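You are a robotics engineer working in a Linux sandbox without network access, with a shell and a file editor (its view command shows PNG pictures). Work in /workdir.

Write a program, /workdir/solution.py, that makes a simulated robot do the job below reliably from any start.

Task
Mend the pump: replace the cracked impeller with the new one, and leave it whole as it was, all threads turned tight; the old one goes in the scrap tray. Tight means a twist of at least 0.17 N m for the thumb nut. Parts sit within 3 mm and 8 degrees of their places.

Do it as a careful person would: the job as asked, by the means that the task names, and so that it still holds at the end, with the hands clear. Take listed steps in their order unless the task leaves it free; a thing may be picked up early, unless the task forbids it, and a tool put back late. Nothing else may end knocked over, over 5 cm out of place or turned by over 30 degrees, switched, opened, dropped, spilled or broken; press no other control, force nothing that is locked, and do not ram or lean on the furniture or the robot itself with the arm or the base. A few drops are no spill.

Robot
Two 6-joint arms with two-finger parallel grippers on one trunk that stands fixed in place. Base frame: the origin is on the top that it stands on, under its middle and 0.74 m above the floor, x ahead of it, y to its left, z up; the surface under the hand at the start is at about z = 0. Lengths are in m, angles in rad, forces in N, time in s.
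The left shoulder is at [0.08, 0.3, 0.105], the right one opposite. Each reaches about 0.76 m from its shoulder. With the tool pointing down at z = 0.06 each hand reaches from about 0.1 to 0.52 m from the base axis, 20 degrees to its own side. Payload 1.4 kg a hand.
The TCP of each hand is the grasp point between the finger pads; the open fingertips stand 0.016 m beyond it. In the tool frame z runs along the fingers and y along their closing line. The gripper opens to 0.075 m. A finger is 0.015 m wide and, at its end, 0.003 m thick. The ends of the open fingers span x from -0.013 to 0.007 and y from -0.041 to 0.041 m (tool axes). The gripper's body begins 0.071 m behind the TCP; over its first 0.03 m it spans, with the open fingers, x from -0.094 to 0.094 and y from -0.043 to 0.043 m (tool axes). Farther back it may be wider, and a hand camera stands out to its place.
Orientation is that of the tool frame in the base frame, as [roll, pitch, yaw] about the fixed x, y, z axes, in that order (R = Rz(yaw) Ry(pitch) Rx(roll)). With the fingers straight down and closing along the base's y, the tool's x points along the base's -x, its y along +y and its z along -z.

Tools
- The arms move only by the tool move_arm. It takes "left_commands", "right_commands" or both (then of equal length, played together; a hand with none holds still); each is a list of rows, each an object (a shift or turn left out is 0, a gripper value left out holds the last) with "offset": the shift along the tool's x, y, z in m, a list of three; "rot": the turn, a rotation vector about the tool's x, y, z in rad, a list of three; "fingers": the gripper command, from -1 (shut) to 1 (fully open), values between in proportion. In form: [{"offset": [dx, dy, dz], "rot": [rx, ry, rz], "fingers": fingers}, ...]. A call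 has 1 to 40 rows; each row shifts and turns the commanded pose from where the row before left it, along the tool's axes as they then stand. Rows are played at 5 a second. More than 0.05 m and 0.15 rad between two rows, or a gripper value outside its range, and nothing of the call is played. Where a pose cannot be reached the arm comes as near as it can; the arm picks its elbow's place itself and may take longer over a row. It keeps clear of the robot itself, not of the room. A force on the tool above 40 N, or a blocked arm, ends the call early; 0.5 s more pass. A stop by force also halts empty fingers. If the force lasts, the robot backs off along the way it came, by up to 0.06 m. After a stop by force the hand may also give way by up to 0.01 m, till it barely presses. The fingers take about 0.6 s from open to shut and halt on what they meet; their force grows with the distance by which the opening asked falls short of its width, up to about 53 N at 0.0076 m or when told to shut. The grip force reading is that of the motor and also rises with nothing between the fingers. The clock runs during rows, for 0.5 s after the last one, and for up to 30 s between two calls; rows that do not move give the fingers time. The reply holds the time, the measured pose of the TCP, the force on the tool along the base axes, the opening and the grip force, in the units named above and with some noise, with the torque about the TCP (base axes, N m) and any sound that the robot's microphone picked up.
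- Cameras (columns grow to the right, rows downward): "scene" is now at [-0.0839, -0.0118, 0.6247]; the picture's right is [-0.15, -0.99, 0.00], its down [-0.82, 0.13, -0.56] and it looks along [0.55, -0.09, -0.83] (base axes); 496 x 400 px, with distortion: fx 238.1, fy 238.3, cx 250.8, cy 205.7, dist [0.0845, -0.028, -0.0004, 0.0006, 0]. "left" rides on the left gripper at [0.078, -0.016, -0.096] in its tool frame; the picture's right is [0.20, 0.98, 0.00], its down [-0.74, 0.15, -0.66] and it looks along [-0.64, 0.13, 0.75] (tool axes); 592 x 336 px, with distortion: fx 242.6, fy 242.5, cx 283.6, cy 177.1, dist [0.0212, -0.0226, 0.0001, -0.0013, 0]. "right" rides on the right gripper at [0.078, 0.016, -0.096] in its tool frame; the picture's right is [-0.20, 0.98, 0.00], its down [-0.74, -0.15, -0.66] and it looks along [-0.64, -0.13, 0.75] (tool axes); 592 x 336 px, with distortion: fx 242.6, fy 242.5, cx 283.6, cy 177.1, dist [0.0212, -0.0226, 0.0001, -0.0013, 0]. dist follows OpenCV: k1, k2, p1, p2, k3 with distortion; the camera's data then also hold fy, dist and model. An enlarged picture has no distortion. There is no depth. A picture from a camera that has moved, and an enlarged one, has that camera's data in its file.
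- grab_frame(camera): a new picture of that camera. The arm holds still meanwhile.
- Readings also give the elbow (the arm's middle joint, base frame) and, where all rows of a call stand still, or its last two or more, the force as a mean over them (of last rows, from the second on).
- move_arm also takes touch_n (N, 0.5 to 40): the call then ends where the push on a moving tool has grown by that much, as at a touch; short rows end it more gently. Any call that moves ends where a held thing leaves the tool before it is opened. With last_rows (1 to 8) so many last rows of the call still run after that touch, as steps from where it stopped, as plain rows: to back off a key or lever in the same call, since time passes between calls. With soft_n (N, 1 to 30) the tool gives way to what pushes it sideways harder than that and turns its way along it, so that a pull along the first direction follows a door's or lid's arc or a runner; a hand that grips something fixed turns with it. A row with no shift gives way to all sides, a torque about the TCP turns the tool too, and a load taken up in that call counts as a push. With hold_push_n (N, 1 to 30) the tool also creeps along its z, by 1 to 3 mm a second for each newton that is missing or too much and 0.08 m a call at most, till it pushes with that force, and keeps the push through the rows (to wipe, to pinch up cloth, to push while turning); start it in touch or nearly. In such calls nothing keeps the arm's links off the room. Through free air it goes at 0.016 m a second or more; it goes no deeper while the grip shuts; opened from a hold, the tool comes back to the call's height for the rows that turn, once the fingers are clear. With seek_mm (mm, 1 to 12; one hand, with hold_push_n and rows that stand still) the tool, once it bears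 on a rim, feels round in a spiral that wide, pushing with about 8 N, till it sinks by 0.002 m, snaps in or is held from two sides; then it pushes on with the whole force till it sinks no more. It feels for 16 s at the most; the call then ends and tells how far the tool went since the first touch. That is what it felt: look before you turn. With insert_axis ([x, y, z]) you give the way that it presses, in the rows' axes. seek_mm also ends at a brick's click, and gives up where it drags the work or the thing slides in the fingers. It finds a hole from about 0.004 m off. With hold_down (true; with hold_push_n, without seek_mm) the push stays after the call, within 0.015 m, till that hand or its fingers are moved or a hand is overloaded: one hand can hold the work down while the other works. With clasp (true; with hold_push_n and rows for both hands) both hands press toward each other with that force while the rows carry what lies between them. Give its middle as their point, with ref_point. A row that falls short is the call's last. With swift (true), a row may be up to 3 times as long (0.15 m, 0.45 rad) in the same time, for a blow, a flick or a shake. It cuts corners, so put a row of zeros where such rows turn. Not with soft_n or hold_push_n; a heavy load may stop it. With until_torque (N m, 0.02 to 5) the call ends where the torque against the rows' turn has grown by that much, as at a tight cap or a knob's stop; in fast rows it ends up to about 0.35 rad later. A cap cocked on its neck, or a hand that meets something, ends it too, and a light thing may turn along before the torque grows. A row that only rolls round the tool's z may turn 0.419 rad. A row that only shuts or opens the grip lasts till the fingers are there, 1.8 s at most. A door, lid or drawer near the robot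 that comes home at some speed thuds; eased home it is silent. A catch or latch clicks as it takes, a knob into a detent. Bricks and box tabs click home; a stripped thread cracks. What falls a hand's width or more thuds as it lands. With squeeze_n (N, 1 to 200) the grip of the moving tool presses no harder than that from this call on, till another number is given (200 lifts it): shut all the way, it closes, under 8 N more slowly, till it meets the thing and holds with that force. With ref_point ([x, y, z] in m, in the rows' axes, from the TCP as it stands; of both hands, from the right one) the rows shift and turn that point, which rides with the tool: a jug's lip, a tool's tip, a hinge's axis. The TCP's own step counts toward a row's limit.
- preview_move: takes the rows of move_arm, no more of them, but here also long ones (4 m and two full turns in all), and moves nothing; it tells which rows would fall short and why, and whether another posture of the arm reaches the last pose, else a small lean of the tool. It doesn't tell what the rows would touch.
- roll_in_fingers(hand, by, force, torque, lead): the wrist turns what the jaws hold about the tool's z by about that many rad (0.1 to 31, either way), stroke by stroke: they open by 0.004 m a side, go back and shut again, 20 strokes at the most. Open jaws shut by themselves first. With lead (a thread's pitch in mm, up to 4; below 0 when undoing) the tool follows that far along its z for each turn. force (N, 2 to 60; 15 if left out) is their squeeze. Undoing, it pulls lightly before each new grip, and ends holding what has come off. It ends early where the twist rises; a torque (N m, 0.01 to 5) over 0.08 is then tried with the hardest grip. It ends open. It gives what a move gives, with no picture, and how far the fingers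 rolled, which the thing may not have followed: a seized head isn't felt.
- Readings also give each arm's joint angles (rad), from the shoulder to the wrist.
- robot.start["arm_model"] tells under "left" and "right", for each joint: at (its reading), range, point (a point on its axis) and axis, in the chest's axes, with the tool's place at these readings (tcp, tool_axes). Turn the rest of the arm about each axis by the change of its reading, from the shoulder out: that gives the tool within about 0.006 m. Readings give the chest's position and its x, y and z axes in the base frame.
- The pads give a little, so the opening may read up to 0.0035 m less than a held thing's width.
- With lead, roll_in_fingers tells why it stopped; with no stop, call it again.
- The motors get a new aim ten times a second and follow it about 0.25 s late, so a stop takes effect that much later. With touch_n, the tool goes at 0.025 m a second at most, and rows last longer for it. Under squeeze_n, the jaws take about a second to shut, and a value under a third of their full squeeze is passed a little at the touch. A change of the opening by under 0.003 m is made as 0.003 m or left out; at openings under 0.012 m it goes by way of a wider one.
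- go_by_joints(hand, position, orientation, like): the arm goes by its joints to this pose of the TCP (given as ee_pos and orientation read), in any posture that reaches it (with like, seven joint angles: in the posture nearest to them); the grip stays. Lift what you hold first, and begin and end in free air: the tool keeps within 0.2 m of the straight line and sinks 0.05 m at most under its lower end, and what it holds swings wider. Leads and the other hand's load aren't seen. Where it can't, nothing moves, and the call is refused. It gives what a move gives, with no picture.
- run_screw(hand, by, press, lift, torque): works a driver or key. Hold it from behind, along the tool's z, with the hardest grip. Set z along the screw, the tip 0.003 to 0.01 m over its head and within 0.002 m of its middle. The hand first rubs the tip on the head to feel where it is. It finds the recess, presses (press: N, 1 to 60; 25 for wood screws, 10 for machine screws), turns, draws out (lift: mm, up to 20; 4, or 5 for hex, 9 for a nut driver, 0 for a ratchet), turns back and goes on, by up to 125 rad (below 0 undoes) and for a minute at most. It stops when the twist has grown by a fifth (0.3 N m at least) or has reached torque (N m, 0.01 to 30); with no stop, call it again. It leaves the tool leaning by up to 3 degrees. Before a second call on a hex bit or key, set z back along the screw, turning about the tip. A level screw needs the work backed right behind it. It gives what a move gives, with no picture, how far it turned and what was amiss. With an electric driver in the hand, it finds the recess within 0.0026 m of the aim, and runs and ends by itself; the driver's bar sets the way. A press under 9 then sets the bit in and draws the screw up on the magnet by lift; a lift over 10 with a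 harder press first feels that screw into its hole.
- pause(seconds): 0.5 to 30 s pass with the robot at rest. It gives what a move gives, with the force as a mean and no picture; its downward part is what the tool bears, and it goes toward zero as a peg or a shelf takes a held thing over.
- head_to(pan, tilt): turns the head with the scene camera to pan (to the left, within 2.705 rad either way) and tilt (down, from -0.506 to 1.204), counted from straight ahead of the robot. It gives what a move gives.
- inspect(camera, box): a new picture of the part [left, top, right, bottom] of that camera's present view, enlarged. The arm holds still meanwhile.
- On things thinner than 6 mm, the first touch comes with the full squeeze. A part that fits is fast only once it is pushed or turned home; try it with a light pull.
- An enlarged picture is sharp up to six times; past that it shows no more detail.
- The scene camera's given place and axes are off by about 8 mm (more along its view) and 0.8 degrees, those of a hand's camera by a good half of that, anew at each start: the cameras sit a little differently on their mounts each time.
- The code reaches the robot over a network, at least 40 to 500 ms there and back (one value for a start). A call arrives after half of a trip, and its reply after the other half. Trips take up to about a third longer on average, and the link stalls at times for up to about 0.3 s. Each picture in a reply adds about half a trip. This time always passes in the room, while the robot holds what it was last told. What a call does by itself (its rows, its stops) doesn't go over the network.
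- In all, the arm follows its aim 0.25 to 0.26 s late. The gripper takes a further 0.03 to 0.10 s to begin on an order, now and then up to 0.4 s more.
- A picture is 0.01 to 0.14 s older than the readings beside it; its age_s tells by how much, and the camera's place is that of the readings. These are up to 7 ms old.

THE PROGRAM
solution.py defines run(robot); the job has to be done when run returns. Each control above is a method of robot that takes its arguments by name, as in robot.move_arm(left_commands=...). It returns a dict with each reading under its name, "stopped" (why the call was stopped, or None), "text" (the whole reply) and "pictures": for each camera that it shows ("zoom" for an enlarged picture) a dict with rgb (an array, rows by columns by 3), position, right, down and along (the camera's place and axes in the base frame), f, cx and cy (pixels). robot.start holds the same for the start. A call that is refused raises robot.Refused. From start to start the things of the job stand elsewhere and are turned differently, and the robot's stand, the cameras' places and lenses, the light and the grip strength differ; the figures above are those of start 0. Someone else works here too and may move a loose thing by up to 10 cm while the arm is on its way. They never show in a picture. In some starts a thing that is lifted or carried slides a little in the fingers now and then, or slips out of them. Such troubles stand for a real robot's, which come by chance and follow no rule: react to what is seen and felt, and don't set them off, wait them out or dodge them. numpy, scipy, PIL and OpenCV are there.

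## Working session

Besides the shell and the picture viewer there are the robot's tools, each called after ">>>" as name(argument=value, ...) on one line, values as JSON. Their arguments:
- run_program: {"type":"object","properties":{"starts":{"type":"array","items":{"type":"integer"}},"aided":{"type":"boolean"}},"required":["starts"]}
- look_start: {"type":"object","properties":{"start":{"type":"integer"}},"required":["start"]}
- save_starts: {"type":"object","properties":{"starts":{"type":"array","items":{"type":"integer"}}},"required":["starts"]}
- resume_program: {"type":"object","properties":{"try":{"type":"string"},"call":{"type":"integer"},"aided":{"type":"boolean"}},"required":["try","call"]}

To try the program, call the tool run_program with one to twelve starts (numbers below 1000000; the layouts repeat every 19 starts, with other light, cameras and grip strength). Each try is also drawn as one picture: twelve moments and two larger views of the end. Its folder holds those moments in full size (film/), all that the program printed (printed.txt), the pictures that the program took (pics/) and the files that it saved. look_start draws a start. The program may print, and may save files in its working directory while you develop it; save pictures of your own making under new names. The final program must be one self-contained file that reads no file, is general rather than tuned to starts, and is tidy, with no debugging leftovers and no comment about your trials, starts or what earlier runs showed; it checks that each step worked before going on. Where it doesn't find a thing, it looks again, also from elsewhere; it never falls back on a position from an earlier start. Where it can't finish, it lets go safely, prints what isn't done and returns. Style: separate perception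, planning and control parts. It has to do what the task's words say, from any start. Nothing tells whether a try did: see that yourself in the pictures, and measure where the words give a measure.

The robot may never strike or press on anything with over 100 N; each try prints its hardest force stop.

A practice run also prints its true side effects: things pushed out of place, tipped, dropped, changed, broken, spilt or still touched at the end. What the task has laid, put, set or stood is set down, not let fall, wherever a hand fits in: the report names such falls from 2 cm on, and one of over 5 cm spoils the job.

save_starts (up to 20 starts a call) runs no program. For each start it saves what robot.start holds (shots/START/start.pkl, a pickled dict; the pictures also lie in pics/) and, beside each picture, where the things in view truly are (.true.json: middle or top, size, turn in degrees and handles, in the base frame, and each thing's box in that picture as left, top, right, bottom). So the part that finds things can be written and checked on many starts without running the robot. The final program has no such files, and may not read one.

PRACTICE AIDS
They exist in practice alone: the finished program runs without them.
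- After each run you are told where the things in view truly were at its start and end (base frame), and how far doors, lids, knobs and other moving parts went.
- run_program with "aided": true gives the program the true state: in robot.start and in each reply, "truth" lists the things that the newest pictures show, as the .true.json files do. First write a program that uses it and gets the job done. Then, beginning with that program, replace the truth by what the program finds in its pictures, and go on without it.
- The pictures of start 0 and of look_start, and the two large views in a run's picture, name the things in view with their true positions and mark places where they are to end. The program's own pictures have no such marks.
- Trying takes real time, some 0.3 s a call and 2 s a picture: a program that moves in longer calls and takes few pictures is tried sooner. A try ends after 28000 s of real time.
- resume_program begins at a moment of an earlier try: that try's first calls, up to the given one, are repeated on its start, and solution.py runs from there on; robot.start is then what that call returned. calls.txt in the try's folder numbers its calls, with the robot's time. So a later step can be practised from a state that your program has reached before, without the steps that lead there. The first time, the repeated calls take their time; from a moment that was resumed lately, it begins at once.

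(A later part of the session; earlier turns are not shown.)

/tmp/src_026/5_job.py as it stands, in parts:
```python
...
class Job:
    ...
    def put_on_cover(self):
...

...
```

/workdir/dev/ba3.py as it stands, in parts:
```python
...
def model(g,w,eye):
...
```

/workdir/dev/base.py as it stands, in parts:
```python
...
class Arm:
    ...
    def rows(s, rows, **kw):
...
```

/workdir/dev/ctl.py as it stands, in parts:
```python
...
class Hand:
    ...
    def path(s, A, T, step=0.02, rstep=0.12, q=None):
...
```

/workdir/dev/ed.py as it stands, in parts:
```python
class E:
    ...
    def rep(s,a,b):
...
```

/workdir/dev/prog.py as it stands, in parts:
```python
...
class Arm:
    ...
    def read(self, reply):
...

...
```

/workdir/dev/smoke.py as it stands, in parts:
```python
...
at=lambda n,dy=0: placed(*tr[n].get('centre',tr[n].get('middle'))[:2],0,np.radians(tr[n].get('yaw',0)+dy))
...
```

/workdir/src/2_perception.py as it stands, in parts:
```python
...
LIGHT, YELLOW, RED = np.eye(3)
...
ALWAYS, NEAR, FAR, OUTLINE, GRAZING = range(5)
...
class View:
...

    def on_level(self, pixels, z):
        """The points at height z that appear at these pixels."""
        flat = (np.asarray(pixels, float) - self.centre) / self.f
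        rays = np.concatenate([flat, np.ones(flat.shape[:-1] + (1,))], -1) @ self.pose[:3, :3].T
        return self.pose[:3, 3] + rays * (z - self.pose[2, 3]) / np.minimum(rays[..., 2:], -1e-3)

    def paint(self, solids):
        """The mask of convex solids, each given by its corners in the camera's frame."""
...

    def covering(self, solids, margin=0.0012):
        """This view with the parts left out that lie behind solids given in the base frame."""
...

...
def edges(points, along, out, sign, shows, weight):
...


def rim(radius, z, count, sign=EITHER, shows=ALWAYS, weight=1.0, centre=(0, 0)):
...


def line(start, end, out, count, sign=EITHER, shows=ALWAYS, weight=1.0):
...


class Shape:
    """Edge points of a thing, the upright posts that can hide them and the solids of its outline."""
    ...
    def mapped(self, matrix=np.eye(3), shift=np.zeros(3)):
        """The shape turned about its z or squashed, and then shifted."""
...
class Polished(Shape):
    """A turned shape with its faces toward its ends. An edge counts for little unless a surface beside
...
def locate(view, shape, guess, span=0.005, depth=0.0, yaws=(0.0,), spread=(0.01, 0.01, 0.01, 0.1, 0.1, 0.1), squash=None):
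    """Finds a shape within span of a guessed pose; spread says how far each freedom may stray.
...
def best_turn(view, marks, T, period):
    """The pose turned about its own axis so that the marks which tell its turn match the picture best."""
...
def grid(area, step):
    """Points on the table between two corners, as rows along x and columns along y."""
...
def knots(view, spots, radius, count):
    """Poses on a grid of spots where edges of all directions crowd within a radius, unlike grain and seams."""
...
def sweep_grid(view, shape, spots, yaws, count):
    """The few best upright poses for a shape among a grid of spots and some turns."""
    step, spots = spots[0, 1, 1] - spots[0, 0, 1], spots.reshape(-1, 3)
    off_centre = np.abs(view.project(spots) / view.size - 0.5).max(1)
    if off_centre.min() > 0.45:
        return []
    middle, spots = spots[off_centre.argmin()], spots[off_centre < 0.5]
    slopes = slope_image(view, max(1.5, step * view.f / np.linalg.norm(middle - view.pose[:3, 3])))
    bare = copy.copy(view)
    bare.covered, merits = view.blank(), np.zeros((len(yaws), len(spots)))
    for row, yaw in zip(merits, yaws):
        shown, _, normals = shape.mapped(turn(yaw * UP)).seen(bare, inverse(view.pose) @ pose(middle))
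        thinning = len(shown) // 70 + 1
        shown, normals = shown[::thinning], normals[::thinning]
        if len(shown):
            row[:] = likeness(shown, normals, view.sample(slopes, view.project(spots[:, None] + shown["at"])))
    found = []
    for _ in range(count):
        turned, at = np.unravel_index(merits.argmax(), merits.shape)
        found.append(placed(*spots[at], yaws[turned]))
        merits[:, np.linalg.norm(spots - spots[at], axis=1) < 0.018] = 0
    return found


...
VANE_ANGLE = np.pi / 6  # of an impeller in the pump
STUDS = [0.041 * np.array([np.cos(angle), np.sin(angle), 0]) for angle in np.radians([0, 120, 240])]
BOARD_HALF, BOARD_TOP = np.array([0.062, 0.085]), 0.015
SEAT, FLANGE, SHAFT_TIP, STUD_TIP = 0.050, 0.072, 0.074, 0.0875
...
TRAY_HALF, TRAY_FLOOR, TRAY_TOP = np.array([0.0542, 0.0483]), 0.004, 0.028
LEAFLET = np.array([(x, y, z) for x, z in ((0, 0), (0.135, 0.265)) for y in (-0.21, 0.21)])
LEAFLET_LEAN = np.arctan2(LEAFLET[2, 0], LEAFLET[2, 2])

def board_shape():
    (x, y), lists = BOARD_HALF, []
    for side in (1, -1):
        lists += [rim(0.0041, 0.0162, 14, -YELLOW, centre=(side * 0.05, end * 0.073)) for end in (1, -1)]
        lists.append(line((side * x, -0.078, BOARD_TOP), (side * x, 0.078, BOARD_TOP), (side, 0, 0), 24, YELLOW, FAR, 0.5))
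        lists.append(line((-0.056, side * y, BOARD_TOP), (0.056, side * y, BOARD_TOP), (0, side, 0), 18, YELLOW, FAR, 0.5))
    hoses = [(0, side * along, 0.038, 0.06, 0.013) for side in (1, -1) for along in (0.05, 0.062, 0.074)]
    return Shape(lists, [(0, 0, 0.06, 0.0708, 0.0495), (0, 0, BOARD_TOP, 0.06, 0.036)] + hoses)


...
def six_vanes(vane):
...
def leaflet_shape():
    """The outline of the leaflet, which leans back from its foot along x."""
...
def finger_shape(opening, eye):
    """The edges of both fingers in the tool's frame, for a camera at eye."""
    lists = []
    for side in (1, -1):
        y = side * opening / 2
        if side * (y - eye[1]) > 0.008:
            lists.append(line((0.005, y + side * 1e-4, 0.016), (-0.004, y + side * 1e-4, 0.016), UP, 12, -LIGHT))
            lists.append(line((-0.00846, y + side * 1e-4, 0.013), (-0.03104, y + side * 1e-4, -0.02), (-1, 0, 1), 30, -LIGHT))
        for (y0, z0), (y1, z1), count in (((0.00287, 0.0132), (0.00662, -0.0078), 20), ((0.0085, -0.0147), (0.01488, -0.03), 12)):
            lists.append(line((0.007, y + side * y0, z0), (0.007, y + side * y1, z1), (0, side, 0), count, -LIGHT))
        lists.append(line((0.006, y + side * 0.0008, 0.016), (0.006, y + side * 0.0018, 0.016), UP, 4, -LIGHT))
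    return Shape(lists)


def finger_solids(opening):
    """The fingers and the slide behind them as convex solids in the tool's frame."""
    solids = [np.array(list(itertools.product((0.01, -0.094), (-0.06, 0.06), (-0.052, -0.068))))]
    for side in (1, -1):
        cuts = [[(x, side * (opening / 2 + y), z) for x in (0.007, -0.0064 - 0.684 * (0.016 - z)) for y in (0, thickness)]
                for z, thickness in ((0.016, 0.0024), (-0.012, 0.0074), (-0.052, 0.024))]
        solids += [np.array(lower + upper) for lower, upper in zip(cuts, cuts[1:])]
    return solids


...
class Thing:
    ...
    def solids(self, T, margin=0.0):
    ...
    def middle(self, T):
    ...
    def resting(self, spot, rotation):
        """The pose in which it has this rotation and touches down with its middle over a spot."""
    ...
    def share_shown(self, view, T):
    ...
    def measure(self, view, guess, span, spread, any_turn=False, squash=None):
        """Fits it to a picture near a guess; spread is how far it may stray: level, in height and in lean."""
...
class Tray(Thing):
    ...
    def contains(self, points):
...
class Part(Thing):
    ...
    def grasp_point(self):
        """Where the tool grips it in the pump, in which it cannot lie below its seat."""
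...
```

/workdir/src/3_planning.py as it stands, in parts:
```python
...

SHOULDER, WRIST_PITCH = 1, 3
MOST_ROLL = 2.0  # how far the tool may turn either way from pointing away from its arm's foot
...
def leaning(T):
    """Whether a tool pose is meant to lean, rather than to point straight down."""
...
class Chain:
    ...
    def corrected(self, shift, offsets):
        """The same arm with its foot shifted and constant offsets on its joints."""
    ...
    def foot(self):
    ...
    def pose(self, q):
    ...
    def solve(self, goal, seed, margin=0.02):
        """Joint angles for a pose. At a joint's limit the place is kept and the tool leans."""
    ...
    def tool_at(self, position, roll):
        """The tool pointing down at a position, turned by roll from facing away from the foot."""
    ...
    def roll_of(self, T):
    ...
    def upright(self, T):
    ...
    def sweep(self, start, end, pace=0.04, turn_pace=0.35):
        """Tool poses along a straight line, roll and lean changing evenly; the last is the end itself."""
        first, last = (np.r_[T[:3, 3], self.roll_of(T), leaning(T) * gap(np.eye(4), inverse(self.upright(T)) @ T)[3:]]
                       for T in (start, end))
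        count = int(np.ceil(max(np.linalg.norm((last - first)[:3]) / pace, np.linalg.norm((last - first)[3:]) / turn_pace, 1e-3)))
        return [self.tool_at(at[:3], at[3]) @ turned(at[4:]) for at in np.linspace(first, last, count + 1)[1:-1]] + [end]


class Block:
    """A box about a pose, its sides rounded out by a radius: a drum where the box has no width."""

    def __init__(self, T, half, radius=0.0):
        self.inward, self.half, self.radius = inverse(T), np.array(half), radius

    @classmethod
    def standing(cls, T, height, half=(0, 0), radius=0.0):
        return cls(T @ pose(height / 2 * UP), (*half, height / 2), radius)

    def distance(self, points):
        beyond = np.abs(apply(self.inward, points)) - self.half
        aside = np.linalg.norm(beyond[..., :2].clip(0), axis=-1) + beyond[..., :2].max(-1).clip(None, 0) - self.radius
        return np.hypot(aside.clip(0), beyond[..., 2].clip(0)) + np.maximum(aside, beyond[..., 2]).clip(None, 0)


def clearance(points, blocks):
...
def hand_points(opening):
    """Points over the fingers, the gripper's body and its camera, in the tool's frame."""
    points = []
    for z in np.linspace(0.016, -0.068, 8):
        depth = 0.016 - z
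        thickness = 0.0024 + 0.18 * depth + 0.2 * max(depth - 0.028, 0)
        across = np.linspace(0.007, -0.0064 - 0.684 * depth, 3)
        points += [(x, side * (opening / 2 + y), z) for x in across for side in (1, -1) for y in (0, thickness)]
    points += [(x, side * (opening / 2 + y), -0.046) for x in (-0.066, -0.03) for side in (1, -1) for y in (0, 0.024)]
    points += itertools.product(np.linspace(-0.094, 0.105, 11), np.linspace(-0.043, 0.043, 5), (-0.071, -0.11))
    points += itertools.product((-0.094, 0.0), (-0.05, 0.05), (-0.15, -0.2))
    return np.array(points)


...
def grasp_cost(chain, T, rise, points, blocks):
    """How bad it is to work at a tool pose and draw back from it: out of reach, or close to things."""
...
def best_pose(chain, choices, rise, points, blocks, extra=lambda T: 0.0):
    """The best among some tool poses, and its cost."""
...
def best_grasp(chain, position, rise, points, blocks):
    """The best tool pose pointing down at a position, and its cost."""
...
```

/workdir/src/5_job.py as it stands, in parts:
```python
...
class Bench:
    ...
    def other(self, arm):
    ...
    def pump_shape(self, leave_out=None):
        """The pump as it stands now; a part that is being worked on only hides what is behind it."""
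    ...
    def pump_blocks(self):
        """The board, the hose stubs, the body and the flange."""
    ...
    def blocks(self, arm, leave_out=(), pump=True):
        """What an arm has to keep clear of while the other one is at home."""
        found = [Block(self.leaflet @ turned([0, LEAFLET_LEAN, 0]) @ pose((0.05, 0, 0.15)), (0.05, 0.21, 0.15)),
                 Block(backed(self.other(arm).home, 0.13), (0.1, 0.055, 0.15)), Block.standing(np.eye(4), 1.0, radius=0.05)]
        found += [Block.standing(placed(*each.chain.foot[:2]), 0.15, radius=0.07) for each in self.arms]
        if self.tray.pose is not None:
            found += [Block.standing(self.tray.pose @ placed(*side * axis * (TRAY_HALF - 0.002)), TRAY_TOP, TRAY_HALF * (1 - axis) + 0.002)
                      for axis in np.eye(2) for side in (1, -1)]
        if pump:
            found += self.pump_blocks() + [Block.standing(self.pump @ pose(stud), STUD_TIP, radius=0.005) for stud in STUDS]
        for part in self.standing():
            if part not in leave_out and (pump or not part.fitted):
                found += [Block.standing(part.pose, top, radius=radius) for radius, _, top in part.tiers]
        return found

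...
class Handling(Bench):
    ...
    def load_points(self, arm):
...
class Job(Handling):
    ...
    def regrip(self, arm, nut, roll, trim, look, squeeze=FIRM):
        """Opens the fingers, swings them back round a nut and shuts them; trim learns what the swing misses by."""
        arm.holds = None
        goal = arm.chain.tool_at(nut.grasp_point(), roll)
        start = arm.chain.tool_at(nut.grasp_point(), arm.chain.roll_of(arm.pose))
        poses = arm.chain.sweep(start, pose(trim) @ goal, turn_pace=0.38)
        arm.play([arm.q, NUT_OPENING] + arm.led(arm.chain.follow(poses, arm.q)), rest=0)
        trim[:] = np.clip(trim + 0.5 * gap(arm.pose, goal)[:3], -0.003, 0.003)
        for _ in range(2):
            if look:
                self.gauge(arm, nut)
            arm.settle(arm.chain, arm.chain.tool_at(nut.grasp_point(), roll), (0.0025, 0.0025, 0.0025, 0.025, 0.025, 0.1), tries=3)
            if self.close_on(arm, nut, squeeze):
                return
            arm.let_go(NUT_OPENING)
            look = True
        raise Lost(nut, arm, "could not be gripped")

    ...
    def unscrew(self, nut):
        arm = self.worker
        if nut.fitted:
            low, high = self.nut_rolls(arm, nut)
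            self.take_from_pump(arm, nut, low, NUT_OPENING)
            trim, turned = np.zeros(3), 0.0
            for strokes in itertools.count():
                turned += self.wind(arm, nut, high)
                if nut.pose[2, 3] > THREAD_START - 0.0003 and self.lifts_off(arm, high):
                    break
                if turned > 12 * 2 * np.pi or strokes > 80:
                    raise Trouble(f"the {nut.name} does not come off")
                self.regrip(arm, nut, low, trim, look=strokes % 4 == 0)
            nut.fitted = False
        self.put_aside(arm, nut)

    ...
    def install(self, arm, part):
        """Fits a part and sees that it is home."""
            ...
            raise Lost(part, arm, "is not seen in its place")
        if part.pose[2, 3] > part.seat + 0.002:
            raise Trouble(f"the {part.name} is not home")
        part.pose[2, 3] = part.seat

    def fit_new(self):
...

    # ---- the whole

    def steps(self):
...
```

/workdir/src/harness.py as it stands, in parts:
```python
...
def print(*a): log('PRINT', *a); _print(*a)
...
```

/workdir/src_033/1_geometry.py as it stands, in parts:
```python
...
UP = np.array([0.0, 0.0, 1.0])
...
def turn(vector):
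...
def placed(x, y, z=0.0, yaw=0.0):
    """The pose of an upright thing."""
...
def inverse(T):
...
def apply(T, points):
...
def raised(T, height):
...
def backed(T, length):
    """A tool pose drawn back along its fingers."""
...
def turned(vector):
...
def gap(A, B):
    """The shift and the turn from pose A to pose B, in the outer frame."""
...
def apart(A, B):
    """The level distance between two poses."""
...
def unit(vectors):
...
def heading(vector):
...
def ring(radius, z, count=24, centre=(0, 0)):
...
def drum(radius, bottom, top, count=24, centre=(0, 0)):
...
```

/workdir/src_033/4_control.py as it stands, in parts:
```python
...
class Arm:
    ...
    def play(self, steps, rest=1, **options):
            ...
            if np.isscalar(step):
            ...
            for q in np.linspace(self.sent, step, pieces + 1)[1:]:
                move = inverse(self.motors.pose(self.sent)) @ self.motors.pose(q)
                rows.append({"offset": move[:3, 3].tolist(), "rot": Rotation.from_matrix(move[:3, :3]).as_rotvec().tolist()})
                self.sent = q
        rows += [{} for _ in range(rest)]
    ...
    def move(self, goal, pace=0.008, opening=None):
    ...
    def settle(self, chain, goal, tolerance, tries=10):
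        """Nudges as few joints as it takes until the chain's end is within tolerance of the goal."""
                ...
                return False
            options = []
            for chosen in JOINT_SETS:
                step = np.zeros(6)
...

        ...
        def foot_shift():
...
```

```bash
cd /workdir && cat src/1_geometry.py; sed -n 1,21p src/2_perception.py; sed -n 50,75p src/2_perception.py; sed -n 300,330p src/2_perception.py; cat mk.py
```

```text
"""Mend the pump: swap its cracked impeller for the new one and close it up tight again.

Perception fits edge models of the parts to the pictures. Planning chooses arms, grasps, resting
places and routes. Control drives the soft arms by their joints and calibrates them on the pump.
The job at the end strings the steps together and checks each of them.
"""
import contextlib
import copy
import itertools

import cv2
import numpy as np
from scipy.spatial.transform import Rotation

UP = np.array([0.0, 0.0, 1.0])


class Trouble(Exception):
    """A step could not be done."""


class Lost(Trouble):
    """A thing is no longer where an arm had it or expected it."""

    def __init__(self, thing, arm, how):
        super().__init__(f"the {thing.name} {how}")
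        self.thing, self.arm = thing, arm


# ======================================================================================
# Geometry
# ======================================================================================

def pose(position=(0, 0, 0), rotation=None):
    T = np.eye(4)
    T[:3, 3] = position
    if rotation is not None:
        T[:3, :3] = rotation
    return T


def turn(vector):
    return Rotation.from_rotvec(vector).as_matrix()


def placed(x, y, z=0.0, yaw=0.0):
    """The pose of an upright thing."""
    return pose((x, y, z), turn(yaw * UP))


def inverse(T):
    return pose(-T[:3, :3].T @ T[:3, 3], T[:3, :3].T)


def apply(T, points):
    return np.asarray(points) @ T[:3, :3].T + T[:3, 3]


def raised(T, height):
    return pose(height * UP) @ T


def backed(T, length):
    """A tool pose drawn back along its fingers."""
    return T @ pose(-length * UP)


def turned(vector):
    return pose(rotation=turn(vector))


def gap(A, B):
    """The shift and the turn from pose A to pose B, in the outer frame."""
    return np.r_[B[:3, 3] - A[:3, 3], Rotation.from_matrix(B[:3, :3] @ A[:3, :3].T).as_rotvec()]


def apart(A, B):
    """The level distance between two poses."""
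    return np.linalg.norm(A[:2, 3] - B[:2, 3])


def unit(vectors):
    return vectors / np.maximum(np.linalg.norm(vectors, axis=-1, keepdims=True), 1e-12)


def wrap(angle, period=2 * np.pi):
    return (angle + period / 2) % period - period / 2


def heading(vector):
    return np.arctan2(vector[1], vector[0])


def lean(T):
    """The angle between a frame's z and the vertical."""
    return np.arccos(np.clip(T[2, 2], -1, 1))


def tipped(T):
    return lean(T) > 0.28


def levelled(T):
    """The pose turned upright about its own origin by the shortest way."""
    return pose(T[:3, 3], turn(unit(np.cross(T[:3, 2], UP)) * lean(T)) @ T[:3, :3])


def ring(radius, z, count=24, centre=(0, 0)):
    angles = (np.arange(count) + 0.5) * 2 * np.pi / count
    return np.c_[centre[0] + radius * np.cos(angles), centre[1] + radius * np.sin(angles), np.full(count, z)]


def drum(radius, bottom, top, count=24, centre=(0, 0)):
    return np.vstack([ring(radius, z, count, centre) for z in (bottom, top)])


def box(half, bottom, top):
    return np.array([(x, y, z) for x, y in np.multiply(half, [(1, 1), (-1, 1), (-1, -1), (1, -1)]) for z in (bottom, top)])


def pointing_down(position, yaw):
    """The tool pose with the fingers down and the hand's camera looking along yaw."""
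    return pose(position, turn(yaw * UP) @ np.diag([-1.0, 1.0, -1.0]))


def tool_yaw(T):
    return heading(-T[:3, 0])


# ======================================================================================
# Perception: pictures and the fitting of edge models
# ======================================================================================

# Contrast of an edge (inside less outside) in the channels brightness, yellowness and redness.
LIGHT, YELLOW, RED = np.eye(3)
EITHER = np.zeros(3)
# When an edge shows: always, on the side facing the camera, on the other side, on the outline
# of the whole shape, or on that outline where the line of sight grazes an upright wall.
ALWAYS, NEAR, FAR, OUTLINE, GRAZING = range(5)
TABLE = (0.02, -0.48), (0.62, 0.48)  # corners of the part of the table that is searched


def channels(rgb, blur):
    r, g, b = np.moveaxis(np.log(cv2.GaussianBlur(rgb.astype(np.float32), (0, 0), blur) + 14), 2, 0)
    return np.dstack([(r + g + b) / 3, 0.45 * r + 0.55 * g - b, 2 * (r - g)]).astype(np.float32)


class View:
    """A picture without distortion, and where its camera stood."""
        flat = (np.asarray(pixels, float) - self.centre) / self.f
        rays = np.concatenate([flat, np.ones(flat.shape[:-1] + (1,))], -1) @ self.pose[:3, :3].T
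        return self.pose[:3, 3] + rays * (z - self.pose[2, 3]) / np.minimum(rays[..., 2:], -1e-3)

    def paint(self, solids):
        """The mask of convex solids, each given by its corners in the camera's frame."""
        mask = self.blank()
        for corners in solids:
            spots = np.round(np.clip(self.pixels(corners), -8000, 8000) * 8).astype(np.int32)
            cv2.fillConvexPoly(mask, cv2.convexHull(spots), 1, cv2.LINE_8, 3)
        return mask

    def covering(self, solids, margin=0.0012):
        """This view with the parts left out that lie behind solids given in the base frame."""
        width = 2 * int(margin * self.f / 0.13 + 1.5) + 1
        mask = self.paint([apply(inverse(self.pose), corners) for corners in solids])
        view = copy.copy(self)
        view.covered = self.covered | cv2.dilate(mask, cv2.getStructuringElement(cv2.MORPH_ELLIPSE, (width, width)))
        return view

    def sample(self, image, pixels):
        spots = np.clip(np.round(pixels).astype(int), 0, self.size - 1)
        return image[spots[..., 1], spots[..., 0]]


EDGE = np.dtype([("at", float, 3), ("along", float, 3), ("out", float, 3), ("sign", float, 3),
    """Points on the table between two corners, as rows along x and columns along y."""
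    x, y = np.meshgrid(*(np.arange(start, end, step) for start, end in zip(*area)), indexing="ij")
    return np.dstack([x, y, 0 * x])


def shown_at(view, points):
    """The pixels of points, and which of them the view shows."""
    pixels = view.project(points)
    return pixels, np.all((pixels > 0) & (pixels < view.size - 1), axis=-1) & (view.sample(view.covered, pixels) == 0)


def highest_peaks(spots, strength, least, count):
    peaks = (strength > least) & (strength == cv2.dilate(strength, np.ones((17, 17))))
    return [pose(spot) for spot in spots[peaks][np.argsort(-strength[peaks])[:count]]]


def blobs(view, colour, spots, height, count):
    """Poses on a grid of spots where a patch of colour, some 16 steps wide, stands out at a height above them."""
    pixels, shown = shown_at(view, spots + height * UP)
    if not shown.any():
        return []
    value = view.sample(view.channels @ colour, pixels)
    value = np.where(shown, value - np.median(value[shown]), 0).astype(np.float32)
    strength = cv2.GaussianBlur(value, (0, 0), 4) - cv2.GaussianBlur(value, (0, 0), 10).clip(0) * 1.5
    return highest_peaks(spots, shown * strength, 0.05, count)


def knots(view, spots, radius, count):
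    """Poses on a grid of spots where edges of all directions crowd within a radius, unlike grain and seams."""
    pixels, shown = shown_at(view, spots + radius * UP)
    if not shown.any():
import sys,glob
src=''.join(open(f).read() for f in sorted(glob.glob('/workdir/src/[0-9]*.py')))
open('/workdir/dev/prog.py','w').write(src)
if len(sys.argv)>1:
    a=sys.argv[1]
    src+=open('/workdir/src/harness.py').read()+'\n'+(open(a).read() if a.endswith('.py') else 'def run(robot): drive(robot, %s)\n'%a)
open('/workdir/solution.py','w').write(src.rstrip('\n')+'\n')
compile(src,'solution.py','exec')
```

```bash
cd /workdir && cat > dev/lint.py <<'E'
import ast,re,collections
src=open('/workdir/dev/prog.py').read(); tree=ast.parse(src)
words=collections.Counter(re.findall(r'\w+',src))
defs=set()
for n in ast.walk(tree):
    if isinstance(n,(ast.FunctionDef,ast.ClassDef)): defs.add(n.name)
    if isinstance(n,ast.Name) and isinstance(n.ctx,ast.Store): defs.add(n.id)
    if isinstance(n,ast.Attribute) and isinstance(n.ctx,ast.Store): defs.add(n.attr)
print('once:',[d for d in defs if words[d]==1])
for f in ast.walk(tree):
    if isinstance(f,ast.FunctionDef):
        loads={n.id for n in ast.walk(f) if isinstance(n,ast.Name) and isinstance(n.ctx,ast.Load)}
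        un=[a.arg for a in f.args.args if a.arg not in loads and a.arg!='self']+[n.id for n in ast.walk(f) if isinstance(n,ast.Name) and isinstance(n.ctx,ast.Store) and n.id not in loads and n.id!='_']
        if un: print('unused',f.name,un)
        sh={n.id for n in ast.walk(f) if isinstance(n,ast.Name) and isinstance(n.ctx,ast.Store)}|{a.arg for a in f.args.args}
        top={n.name for n in tree.body if isinstance(n,(ast.FunctionDef,ast.ClassDef))}
        if sh&top: print('shadows',f.name,sh&top)
L=src.split('\n'); print(len(L),'lines; >120:',sum(len(l)>120 for l in L),'>130:',sum(len(l)>130 for l in L),'max',max(map(len,L)))
E
python dev/lint.py; awk 'length>120{print FILENAME":"FNR": "$0}' src/[0-9]*.py | sed 's/^src\///; s/: \+/: /' | cut -c1-60 | wc -l
```

```text
once: ['WRIST_PITCH', '__add__', 'on_level']
shadows sweep_grid {'turned'}
shadows unscrew {'turned'}
2020 lines; >120: 53 >130: 9 max 150
53
```

```bash
cd /workdir && grep -c on_level dev/smoke.py src/harness.py; awk 'length>120{print substr(FILENAME,5,1)":"FNR":"$0}' src/[0-9]*.py | sed 's/: \+/: /'
```

```text
dev/smoke.py:0
src/harness.py:0
1:118: return np.array([(x, y, z) for x, y in np.multiply(half, [(1, 1), (-1, 1), (-1, -1), (1, -1)]) for z in (bottom, top)])
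2:168: faces = np.outer(np.sign(shown["at"][:, 2] - self.edges["at"][:, 2].mean() - 0.002), UP) * (shown["shows"] != GRAZING)[:, None]
2:233: step = np.linalg.solve(J.T @ (weights[:, None] * J) + stiffness, J.T @ (weights * misses) + stiffness @ home)
2:275:def locate(view, shape, guess, span=0.005, depth=0.0, yaws=(0.0,), spread=(0.01, 0.01, 0.01, 0.1, 0.1, 0.1), squash=None):
2:381: lists.append(line((side * x, -0.078, BOARD_TOP), (side * x, 0.078, BOARD_TOP), (side, 0, 0), 24, YELLOW, FAR, 0.5))
2:382: lists.append(line((-0.056, side * y, BOARD_TOP), (0.056, side * y, BOARD_TOP), (0, side, 0), 18, YELLOW, FAR, 0.5))
2:389: stubs = [np.array([(x, side * y, 0.049 + z) for x, z, _ in ring(0.011, 0, 8) for y in (0.036, 0.087)]) for side in (1, -1)]
2:406: return Shape(lists + [rim(0.003, foot, 12, -YELLOW, NEAR)] * (foot == FLANGE), [(0, 0, foot + 0.001, 0.0859, 0.0022)])
2:429: return Polished([rim(*size) for size in rims] + walls, [(0, 0, 0.0063, 0.0156, 0.0102), (0, 0, 0.0004, 0.0063, 0.0065)])
2:443: return six_vanes(Shape(line((0.0135, side * 0.00235, 0.0201), (0.0227, side * 0.00155, 0.0201), (0, side, 0), 6, LIGHT)
2:452: blade = np.array([(x, side * y, z) for x, y in ((0.011, 0.00255), (0.0247, 0.0014)) for side in (1, -1) for z in (foot, top)])
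2:483: lists.append(line((-0.00846, y + side * 1e-4, 0.013), (-0.03104, y + side * 1e-4, -0.02), (-1, 0, 1), 30, -LIGHT))
2:484: for (y0, z0), (y1, z1), count in (((0.00287, 0.0132), (0.00662, -0.0078), 20), ((0.0085, -0.0147), (0.01488, -0.03), 12)):
2:494: cuts = [[(x, side * (opening / 2 + y), z) for x in (0.007, -0.0064 - 0.684 * (0.016 - z)) for y in (0, thickness)]
2:520: return [apply(T, drum(radius + margin, bottom - margin / 2, top + margin / 2)) for radius, bottom, top in self.tiers]
2:546: return found + [T for T in knots(view, spots, self.radius, 5) if all(apart(T, other) > self.radius for other in found)]
2:559: fit = locate(view, self.shape, best_turn(view, self.marks, fit.pose, self.period), 0.001, spread=spread[:5] + (0.02,))
2:563: """The best among given fits and those of its stances on a spot; one that sinks into the ground counts for less."""
2:566: return (fit.support - 50 * max(sunk - 0.002, 0)) * (fit.count > 30 and self.share_shown(view, fit.pose) > 0.5)
2:570: fits.append(self.measure(view, self.resting(spot, turn([0, angle, 0]) @ turn(VANE_ANGLE * UP)), 0.02, spread, True))
3:21: self.rest, points, axes, limits = (np.array(model[key], float)[self.joints] for key in ("at", "point", "axis", "range"))
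3:94: count = int(np.ceil(max(np.linalg.norm((last - first)[:3]) / pace, np.linalg.norm((last - first)[3:]) / turn_pace, 1e-3)))
3:95: return [self.tool_at(at[:3], at[3]) @ turned(at[4:]) for at in np.linspace(first, last, count + 1)[1:-1]] + [end]
3:217: corners = [T for T in best[1] if all(leaning(end) or np.linalg.norm(gap(T, end)[:3]) > 0.003 for end in (start, goal))]
4:67: rows.append({"offset": move[:3, 3].tolist(), "rot": Rotation.from_matrix(move[:3, :3]).as_rotvec().tolist()})
4:117: step = np.clip(step, np.minimum(chain.low + 0.015 - self.q, 0), np.maximum(chain.high - 0.015 - self.q, 0))
4:203: offsets = self.motors.corrected(foot_shift(), 0).solve(true_pose, self.q + self.errors[:6], margin=-0.5) - self.q
5:27: return [part for part in self.parts if part.pose is not None and all(arm.holds is not part for arm in self.arms)]
5:38: seated = part.seated.mapped(shift=part.axis + (part.seat if part.pose is None else part.pose[2, 3]) * UP)
5:46: return [Block.standing(self.pump, BOARD_TOP + 0.002, BOARD_HALF), Block.standing(self.pump, 0.062, (0.014, 0.087)),
5:47: Block.standing(self.pump, 0.06, radius=0.04), Block.standing(raised(self.pump, 0.058), 0.014, radius=0.05)]
5:52: Block(backed(self.other(arm).home, 0.13), (0.1, 0.055, 0.15)), Block.standing(np.eye(4), 1.0, radius=0.05)]
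5:55: found += [Block.standing(self.tray.pose @ placed(*side * axis * (TRAY_HALF - 0.002)), TRAY_TOP, TRAY_HALF * (1 - axis) + 0.002)
5:58: found += self.pump_blocks() + [Block.standing(self.pump @ pose(stud), STUD_TIP, radius=0.005) for stud in STUDS]
5:65: """Points of the table, lifted onto the tray's floor, the pump's board or the pump where they lie under these."""
5:78: return view.covering([solid for solid in solids if solid[:, 2].min() > middle[2] or solid[:, 2].max() > middle[2]
5:96: fit = locate(zoom, self.pump_shape(), raised(cover.pose, -FLANGE), 0.003, yaws=np.radians(np.arange(0, 360, 5)), spread=stray + (30,))
5:100: self.leaflet = locate(view, leaflet_shape(), placed(*leaflet[:2, 3], 0, heading(leaflet[:3, 0])), 0.03,
5:109: solids = [apply(self.leaflet, LEAFLET), drum(0.06, 0, 0.1)] + [apply(self.pump, drum(0.05, SEAT, FLANGE))] * afar
5:117: return fit.support > thing.convincing + 0.15 * min(misled, 2) and clearance(thing.middle(fit.pose), self.pump_blocks()) > 0
5:141: strays = [solid for part in self.standing() if not part.fitted and part is not leave_out for solid in part.solids(part.pose)]
5:143: rings = [ring(0.061 + span, 0.06), ring(0.046 + span, 0.1)] + [ring(0.1, BOARD_TOP)] * (self.cover in (arm.holds, leave_out))
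5:225: points = self.load_points(arm) if opening is None else np.vstack([hand_points(arm.opening), hand_points(opening)])
5:262: """Choices of tool poses for each further look, with the spot looked at: round the pump's foot and over the table."""
5:264: places = sorted(grid(((0.17, -0.3), (0.45, 0.31)), 0.12).reshape(-1, 3), key=lambda place: np.linalg.norm(place - near))
5:277: plans = {arm: best_pose(arm.chain, choices, 0, self.load_points(arm), self.blocks(arm)) for arm in self.arms}
5:396: costs = np.linalg.norm(offset, axis=1) + 0.3 * offset[:, 0].clip(0) + 2 * (0.045 - room).clip(0) + 20 * (0.02 - room).clip(0)
5:403: return costs[k] + 0.05 * sum(best_grasp(arm.chain, spots[k] + part.hold_at * UP, 0.04, hand_points(part.open_width),
5:572: arm.settle(arm.chain, arm.chain.tool_at(nut.grasp_point(), roll), (0.0025, 0.0025, 0.0025, 0.025, 0.025, 0.1), tries=3)
5:707: strain = 100 * max(abs(arm.chain.roll_of(tool)) - MOST_ROLL + 0.15, 0) + 3 * (part is self.cover and yaw > 0)
5:708: choices.append((strain + (grasp_cost(arm.chain, tool, 0.01, points, blocks) if strain < 20 else 1e3), contact))
5:736: + [("take off the cover", self.take_off_cover), ("put the cracked impeller in the tray", self.scrap_old),
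5:737: ("fit the new impeller", self.fit_new), ("put the cover on", lambda: self.install(self.worker, self.cover))]
```

```bash
cd /workdir && cat > /tmp/e.py <<'E'
import sys; sys.path.insert(0,'/workdir/dev')
from ed import E
p=E('src/1_geometry.py')
p.rep('''    return np.array([(x, y, z) for x, y in np.multiply(half, [(1, 1), (-1, 1), (-1, -1), (1, -1)]) for z in (bottom, top)])''',
'''    corners = np.multiply(half, [(1, 1), (-1, 1), (-1, -1), (1, -1)])
    return np.array([(x, y, z) for x, y in corners for z in (bottom, top)])''')
p=E('src/2_perception.py')
p.between('    def on_level(','    def paint(','')
p.rep('''        faces = np.outer(np.sign(shown["at"][:, 2] - self.edges["at"][:, 2].mean() - 0.002), UP) * (shown["shows"] != GRAZING)[:, None]
''','''        ends = np.sign(shown["at"][:, 2] - self.edges["at"][:, 2].mean() - 0.002)
        faces = np.outer(ends * (shown["shows"] != GRAZING), UP)
''')
p.rep('''            step = np.linalg.solve(J.T @ (weights[:, None] * J) + stiffness, J.T @ (weights * misses) + stiffness @ home)
''','''            pull = J.T @ (weights * misses) + stiffness @ home
            step = np.linalg.solve(J.T @ (weights[:, None] * J) + stiffness, pull)
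''')
p.rep("yaws=(0.0,), spread=(0.01, 0.01, 0.01, 0.1, 0.1, 0.1), squash=None):","yaws=(0.0,), spread=(0.01,) * 3 + (0.1,) * 3, squash=None):")
p.rep('''        turned, at = np.unravel_index(merits.argmax(), merits.shape)
        found.append(placed(*spots[at], yaws[turned]))''','''        way, at = np.unravel_index(merits.argmax(), merits.shape)
        found.append(placed(*spots[at], yaws[way]))''')
p.between('def board_shape','    hoses =','''def board_shape():
    """The screws and the edges of the board, and what stands in front of them."""
    (x, y), z, lists = BOARD_HALF, BOARD_TOP, []
    for side in (1, -1):
        lists += [rim(0.0041, 0.0162, 14, -YELLOW, centre=(side * 0.05, end * 0.073)) for end in (1, -1)]
        lists.append(line((side * x, -0.078, z), (side * x, 0.078, z), (side, 0, 0), 24, YELLOW, FAR, 0.5))
        lists.append(line((-0.056, side * y, z), (0.056, side * y, z), (0, side, 0), 18, YELLOW, FAR, 0.5))
''')
p.rep('''    stubs = [np.array([(x, side * y, 0.049 + z) for x, z, _ in ring(0.011, 0, 8) for y in (0.036, 0.087)]) for side in (1, -1)]
''','''    stubs = [np.array([(x, side * y, 0.049 + z) for x, z, _ in ring(0.011, 0, 8) for y in (0.036, 0.087)])
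             for side in (1, -1)]
''')
p.rep('''    return Shape(lists + [rim(0.003, foot, 12, -YELLOW, NEAR)] * (foot == FLANGE), [(0, 0, foot + 0.001, 0.0859, 0.0022)])''',
'''    if foot == FLANGE:
        lists.append(rim(0.003, foot, 12, -YELLOW, NEAR))
    return Shape(lists, [(0, 0, foot + 0.001, 0.0859, 0.0022)])''')
p.rep('''    return Polished([rim(*size) for size in rims] + walls, [(0, 0, 0.0063, 0.0156, 0.0102), (0, 0, 0.0004, 0.0063, 0.0065)])''',
'''    posts = [(0, 0, 0.0063, 0.0156, 0.0102), (0, 0, 0.0004, 0.0063, 0.0065)]
    return Polished([rim(*size) for size in rims] + walls, posts)''')
p.rep('''    return six_vanes(Shape(line((0.0135, side * 0.00235, 0.0201), (0.0227, side * 0.00155, 0.0201), (0, side, 0), 6, LIGHT)
                           for side in (1, -1)))''','''    top = 0.0201
    return six_vanes(Shape(line((0.0135, side * 0.00235, top), (0.0227, side * 0.00155, top), (0, side, 0), 6, LIGHT)
                           for side in (1, -1)))''')
p.rep('''(0.0247, 0.0014)) for side in (1, -1) for z in (foot, top)])''','''(0.0247, 0.0014))
                      for side in (1, -1) for z in (foot, top)])''')
p.between('''        if side * (y - eye[1]) > 0.008:''','''        lists.append(line((0.006, y''','''        if side * (y - eye[1]) > 0.008:
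            inner = y + side * 1e-4
            lists.append(line((0.005, inner, 0.016), (-0.004, inner, 0.016), UP, 12, -LIGHT))
            lists.append(line((-0.00846, inner, 0.013), (-0.03104, inner, -0.02), (-1, 0, 1), 30, -LIGHT))
        for y0, z0, y1, z1, count in ((0.00287, 0.0132, 0.00662, -0.0078, 20), (0.0085, -0.0147, 0.01488, -0.03, 12)):
            lists.append(line((0.007, y + side * y0, z0), (0.007, y + side * y1, z1), (0, side, 0), count, -LIGHT))
''')
p.rep('''        cuts = [[(x, side * (opening / 2 + y), z) for x in (0.007, -0.0064 - 0.684 * (0.016 - z)) for y in (0, thickness)]
''','''        cuts = [[(x, side * (opening / 2 + y), z) for x in (0.007, finger_flank(z)) for y in (0, thickness)]
''')
p.rep('''def finger_solids(opening):''','''def finger_flank(z):
    """How far along the tool's x the slanted side of a finger reaches."""
    return -0.0064 - 0.684 * (0.016 - z)


def finger_solids(opening):''')
p.rep('''        return [apply(T, drum(radius + margin, bottom - margin / 2, top + margin / 2)) for radius, bottom, top in self.tiers]''',
'''        return [apply(T, drum(radius + margin, bottom - margin / 2, top + margin / 2))
                for radius, bottom, top in self.tiers]''')
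p.rep('''        return found + [T for T in knots(view, spots, self.radius, 5) if all(apart(T, other) > self.radius for other in found)]''',
'''        more = knots(view, spots, self.radius, 5)
        return found + [T for T in more if all(apart(T, other) > self.radius for other in found)]''')
p.rep('''            fit = locate(view, self.shape, best_turn(view, self.marks, fit.pose, self.period), 0.001, spread=spread[:5] + (0.02,))''',
'''            guess = best_turn(view, self.marks, fit.pose, self.period)
            fit = locate(view, self.shape, guess, 0.001, spread=spread[:5] + (0.02,))''')
p.rep('''"""The best among given fits and those of its stances on a spot; one that sinks into the ground counts for less."""''','''"""The best among given fits and those of its stances on a spot; one sunk into the ground counts for less."""''')
p.rep('''            return (fit.support - 50 * max(sunk - 0.002, 0)) * (fit.count > 30 and self.share_shown(view, fit.pose) > 0.5)''',
'''            in_sight = fit.count > 30 and self.share_shown(view, fit.pose) > 0.5
            return in_sight * (fit.support - 50 * max(sunk - 0.002, 0))''')
p.rep('''                fits.append(self.measure(view, self.resting(spot, turn([0, angle, 0]) @ turn(VANE_ANGLE * UP)), 0.02, spread, True))''',
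'''                guess = self.resting(spot, turn([0, angle, 0]) @ turn(VANE_ANGLE * UP))
                fits.append(self.measure(view, guess, 0.02, spread, any_turn=True))''')
p=E('src/3_planning.py')
p.rep("SHOULDER, WRIST_PITCH = 1, 3","SHOULDER = 1     # the joint that raises and lowers the whole arm")
p.rep('''        self.rest, points, axes, limits = (np.array(model[key], float)[self.joints] for key in ("at", "point", "axis", "range"))
        self.points, self.axes = points, unit(axes)
        self.low, self.high = limits.T
''','''        table = {key: np.array(model[key], float)[self.joints] for key in ("at", "point", "axis", "range")}
        self.rest, self.points, self.axes = table["at"], table["point"], unit(table["axis"])
        self.low, self.high = table["range"].T
''')
p.between('''        first, last = (np.r_[T[:3, 3], self.roll_of(T)''','''

class Block''','''        first, last = (np.r_[T[:3, 3], self.roll_of(T), leaning(T) * gap(np.eye(4), inverse(self.upright(T)) @ T)[3:]]
                       for T in (start, end))
        length, angle = np.linalg.norm((last - first)[:3]), np.linalg.norm((last - first)[3:])
        between = np.linspace(first, last, int(np.ceil(max(length / pace, angle / turn_pace, 1e-3))) + 1)[1:-1]
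        return [self.tool_at(at[:3], at[3]) @ turned(at[4:]) for at in between] + [end]
''')
p.rep("np.linspace(0.007, -0.0064 - 0.684 * depth, 3)","np.linspace(0.007, finger_flank(z), 3)")
p.rep('''    corners = [T for T in best[1] if all(leaning(end) or np.linalg.norm(gap(T, end)[:3]) > 0.003 for end in (start, goal))]
    corners = [start] + corners + [goal]
''','''    ends = [end for end in (start, goal) if not leaning(end)]
    corners = [start] + [T for T in best[1] if all(np.linalg.norm(gap(T, end)[:3]) > 0.003 for end in ends)] + [goal]
''')
p=E('src/4_control.py')
p.rep('''                move = inverse(self.motors.pose(self.sent)) @ self.motors.pose(q)
                rows.append({"offset": move[:3, 3].tolist(), "rot": Rotation.from_matrix(move[:3, :3]).as_rotvec().tolist()})
''','''                move = gap(np.eye(4), inverse(self.motors.pose(self.sent)) @ self.motors.pose(q))
                rows.append({"offset": move[:3].tolist(), "rot": move[3:].tolist()})
''')
p.rep('''            options = []
''','''            options, leeway = [], ((chain.low + 0.015 - self.q).clip(None, 0), (chain.high - 0.015 - self.q).clip(0))
''')
p.rep("step = np.clip(step, np.minimum(chain.low + 0.015 - self.q, 0), np.maximum(chain.high - 0.015 - self.q, 0))","step = np.clip(step, *leeway)")
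p.rep('''        offsets = self.motors.corrected(foot_shift(), 0).solve(true_pose, self.q + self.errors[:6], margin=-0.5) - self.q
        self.chain = self.motors.corrected(foot_shift(), offsets)''','''        true_angles = self.motors.corrected(foot_shift(), 0).solve(true_pose, self.q + self.errors[:6], margin=-0.5)
        self.chain = self.motors.corrected(foot_shift(), true_angles - self.q)''')
p=E('src/5_job.py')
p.rep('''        return [part for part in self.parts if part.pose is not None and all(arm.holds is not part for arm in self.arms)]''',
'''        held = [arm.holds for arm in self.arms]
        return [part for part in self.parts if part.pose is not None and part not in held]''')
p.rep('''                seated = part.seated.mapped(shift=part.axis + (part.seat if part.pose is None else part.pose[2, 3]) * UP)''',
'''                height = part.seat if part.pose is None else part.pose[2, 3]
                seated = part.seated.mapped(shift=part.axis + height * UP)''')
p.between('''        return [Block.standing(self.pump, BOARD_TOP + 0.002''','''        for part in self.standing():
            if part not in leave_out''','''        return [Block.standing(self.pump, BOARD_TOP + 0.002, BOARD_HALF),
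                Block.standing(self.pump, 0.062, (0.014, 0.087)),
                Block.standing(self.pump, 0.06, radius=0.04),
                Block.standing(raised(self.pump, 0.058), 0.014, radius=0.05)]

    def blocks(self, arm, leave_out=(), pump=True):
        """What an arm has to keep clear of: the leaflet, the other hand at home, the robot, the tray and the parts."""
        found = [Block(self.leaflet @ turned([0, LEAFLET_LEAN, 0]) @ pose((0.05, 0, 0.15)), (0.05, 0.21, 0.15)),
                 Block(backed(self.other(arm).home, 0.13), (0.1, 0.055, 0.15)),
                 Block.standing(np.eye(4), 1.0, radius=0.05)]
        found += [Block.standing(placed(*each.chain.foot[:2]), 0.15, radius=0.07) for each in self.arms]
        if self.tray.pose is not None:
            for axis, side in itertools.product(np.eye(2), (1, -1)):
                wall_pose = self.tray.pose @ placed(*side * axis * (TRAY_HALF - 0.002))
                found.append(Block.standing(wall_pose, TRAY_TOP, TRAY_HALF * (1 - axis) + 0.002))
        if pump:
            found += self.pump_blocks()
            found += [Block.standing(self.pump @ pose(stud), STUD_TIP, radius=0.005) for stud in STUDS]
''')
p.rep('''"""Points of the table, lifted onto the tray's floor, the pump's board or the pump where they lie under these."""''','''"""Points of the table, lifted onto the tray's floor, the pump's board or the pump where they are under it."""''')
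p.rep('''        return view.covering([solid for solid in solids if solid[:, 2].min() > middle[2] or solid[:, 2].max() > middle[2]
                              and apart(view.pose, pose(solid.mean(0))) < apart(view.pose, pose(middle))])
''','''
        def in_front(solid):
            nearer = apart(view.pose, pose(solid.mean(0))) < apart(view.pose, pose(middle))
            return solid[:, 2].min() > middle[2] or nearer and solid[:, 2].max() > middle[2]
        return view.covering(filter(in_front, solids))
''')
p.rep('''                fit = locate(zoom, self.pump_shape(), raised(cover.pose, -FLANGE), 0.003, yaws=np.radians(np.arange(0, 360, 5)), spread=stray + (30,))''',
'''                fit = locate(zoom, self.pump_shape(), raised(cover.pose, -FLANGE), 0.003,
                             yaws=np.radians(np.arange(0, 360, 5)), spread=stray + (30,))''')
p.rep('''                    self.leaflet = locate(view, leaflet_shape(), placed(*leaflet[:2, 3], 0, heading(leaflet[:3, 0])), 0.03,
''','''                    leaflet = placed(*leaflet[:2, 3], 0, heading(leaflet[:3, 0]))
                    self.leaflet = locate(view, leaflet_shape(), leaflet, 0.03,
''')
p.rep('''        solids = [apply(self.leaflet, LEAFLET), drum(0.06, 0, 0.1)] + [apply(self.pump, drum(0.05, SEAT, FLANGE))] * afar
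''','''        solids = [apply(self.leaflet, LEAFLET), drum(0.06, 0, 0.1)]
        if afar:
            solids.append(apply(self.pump, drum(0.05, SEAT, FLANGE)))
''')
p.rep('''        return fit.support > thing.convincing + 0.15 * min(misled, 2) and clearance(thing.middle(fit.pose), self.pump_blocks()) > 0''',
'''        possible = clearance(thing.middle(fit.pose), self.pump_blocks()) > 0
        return possible and fit.support > thing.convincing + 0.15 * min(misled, 2)''')
p.rep('''if not part.fitted and part is not leave_out for solid in part.solids(part.pose)]''','''if not part.fitted and part is not leave_out
                  for solid in part.solids(part.pose)]''')
p.rep('''            rings = [ring(0.061 + span, 0.06), ring(0.046 + span, 0.1)] + [ring(0.1, BOARD_TOP)] * (self.cover in (arm.holds, leave_out))
''','''            rings = [ring(0.061 + span, 0.06), ring(0.046 + span, 0.1)]
            if self.cover in (arm.holds, leave_out):
                rings.append(ring(0.1, BOARD_TOP))
''')
p.rep('''        points = self.load_points(arm) if opening is None else np.vstack([hand_points(arm.opening), hand_points(opening)])
''','''        points = self.load_points(arm)
        if opening is not None:
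            points = np.vstack([points, hand_points(opening)])
''')
p.rep('''"""Choices of tool poses for each further look, with the spot looked at: round the pump's foot and over the table."""''','''"""Choices of tool poses for each further look, with the spot looked at: over the table and round the pump."""''')
p.rep('''        places = sorted(grid(((0.17, -0.3), (0.45, 0.31)), 0.12).reshape(-1, 3), key=lambda place: np.linalg.norm(place - near))
''','''        places = grid(((0.17, -0.3), (0.45, 0.31)), 0.12).reshape(-1, 3)
        places = sorted(places, key=lambda place: np.linalg.norm(place - near))
''')
p.rep('''            plans = {arm: best_pose(arm.chain, choices, 0, self.load_points(arm), self.blocks(arm)) for arm in self.arms}
            arm = min(plans, key=lambda arm: plans[arm][1] + (arm not in self.away))''','''            plans = {each: best_pose(each.chain, choices, 0, self.load_points(each), self.blocks(each))
                     for each in self.arms}
            arm = min(plans, key=lambda each: plans[each][1] + (each not in self.away))''')
p.rep('''0.3 * offset[:, 0].clip(0) + 2 * (0.045 - room).clip(0) + 20 * (0.02 - room).clip(0)
        costs += self.tray.contains(spots)''','''0.3 * offset[:, 0].clip(0)
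        costs += 2 * (0.045 - room).clip(0) + 20 * (0.02 - room).clip(0) + self.tray.contains(spots)''')
p.rep('''            return costs[k] + 0.05 * sum(best_grasp(arm.chain, spots[k] + part.hold_at * UP, 0.04, hand_points(part.open_width),
                                                    self.blocks(arm, [part]))[1] for arm in arms)''','''            position, points = spots[k] + part.hold_at * UP, hand_points(part.open_width)
            plans = [best_grasp(arm.chain, position, 0.04, points, self.blocks(arm, [part])) for arm in arms]
            return costs[k] + 0.05 * sum(cost for _, cost in plans)''')
p.rep('''            arm.settle(arm.chain, arm.chain.tool_at(nut.grasp_point(), roll), (0.0025, 0.0025, 0.0025, 0.025, 0.025, 0.1), tries=3)''',
'''            goal = arm.chain.tool_at(nut.grasp_point(), roll)
            arm.settle(arm.chain, goal, (0.0025, 0.0025, 0.0025, 0.025, 0.025, 0.1), tries=3)''')
p.rep("trim, turned = np.zeros(3), 0.0","trim, undone = np.zeros(3), 0.0").rep("turned += self.wind","undone += self.wind").rep("if turned > 12","if undone > 12")
p.rep('''            strain = 100 * max(abs(arm.chain.roll_of(tool)) - MOST_ROLL + 0.15, 0) + 3 * (part is self.cover and yaw > 0)
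            choices.append((strain + (grasp_cost(arm.chain, tool, 0.01, points, blocks) if strain < 20 else 1e3), contact))
''','''            cost = 100 * max(abs(arm.chain.roll_of(tool)) - MOST_ROLL + 0.15, 0) + 3 * (part is self.cover and yaw > 0)
            cost += grasp_cost(arm.chain, tool, 0.01, points, blocks) if cost < 20 else 1e3
            choices.append((cost, contact))
''')
p.rep('''    # ---- the whole
''','''    def put_on_cover(self):
        self.install(self.worker, self.cover)

    # ---- the whole
''')
p.rep('''                + [("take off the cover", self.take_off_cover), ("put the cracked impeller in the tray", self.scrap_old),
                   ("fit the new impeller", self.fit_new), ("put the cover on", lambda: self.install(self.worker, self.cover))]''',
'''                + [("take off the cover", self.take_off_cover),
                   ("put the cracked impeller in the tray", self.scrap_old),
                   ("fit the new impeller", self.fit_new),
                   ("put the cover on", self.put_on_cover)]''')
E
python /tmp/e.py; python mk.py; python dev/lint.py; ./smoke.sh '0' '7 drop=cover inplace=1' '5 move=new miss=9' '3 drop=nut'
```

```text
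once: ['__add__']
2066 lines; >120: 0 >130: 0 max 120
The pump is mended.|0 calls 361 35s clearance 0.0138 approach pick_up fetch lean 1.0 glide move hover mate|
the cover slipped out of the fingers; trying again|The pump is mended.|7 calls 379 36s clearance 0.0139 approach pick_up fetch lean 1.2 glide move hover mate|
the thumb nut 1 slipped out of the fingers; trying again|The pump is mended.|3 calls 359 34s clearance 0.0145 mate install fit_new lean 1.3 glide move hover mate|
the new impeller is no longer where it stood; trying again|The pump is mended.|5 calls 373 36s clearance 0.0138 approach pick_up fetch lean 1.2 glide move hover mate|
```

```bash
cd /workdir && python mk.py "last=14" && rm -rf src_034 && cp -r src src_034
```

```text
(no output)
```

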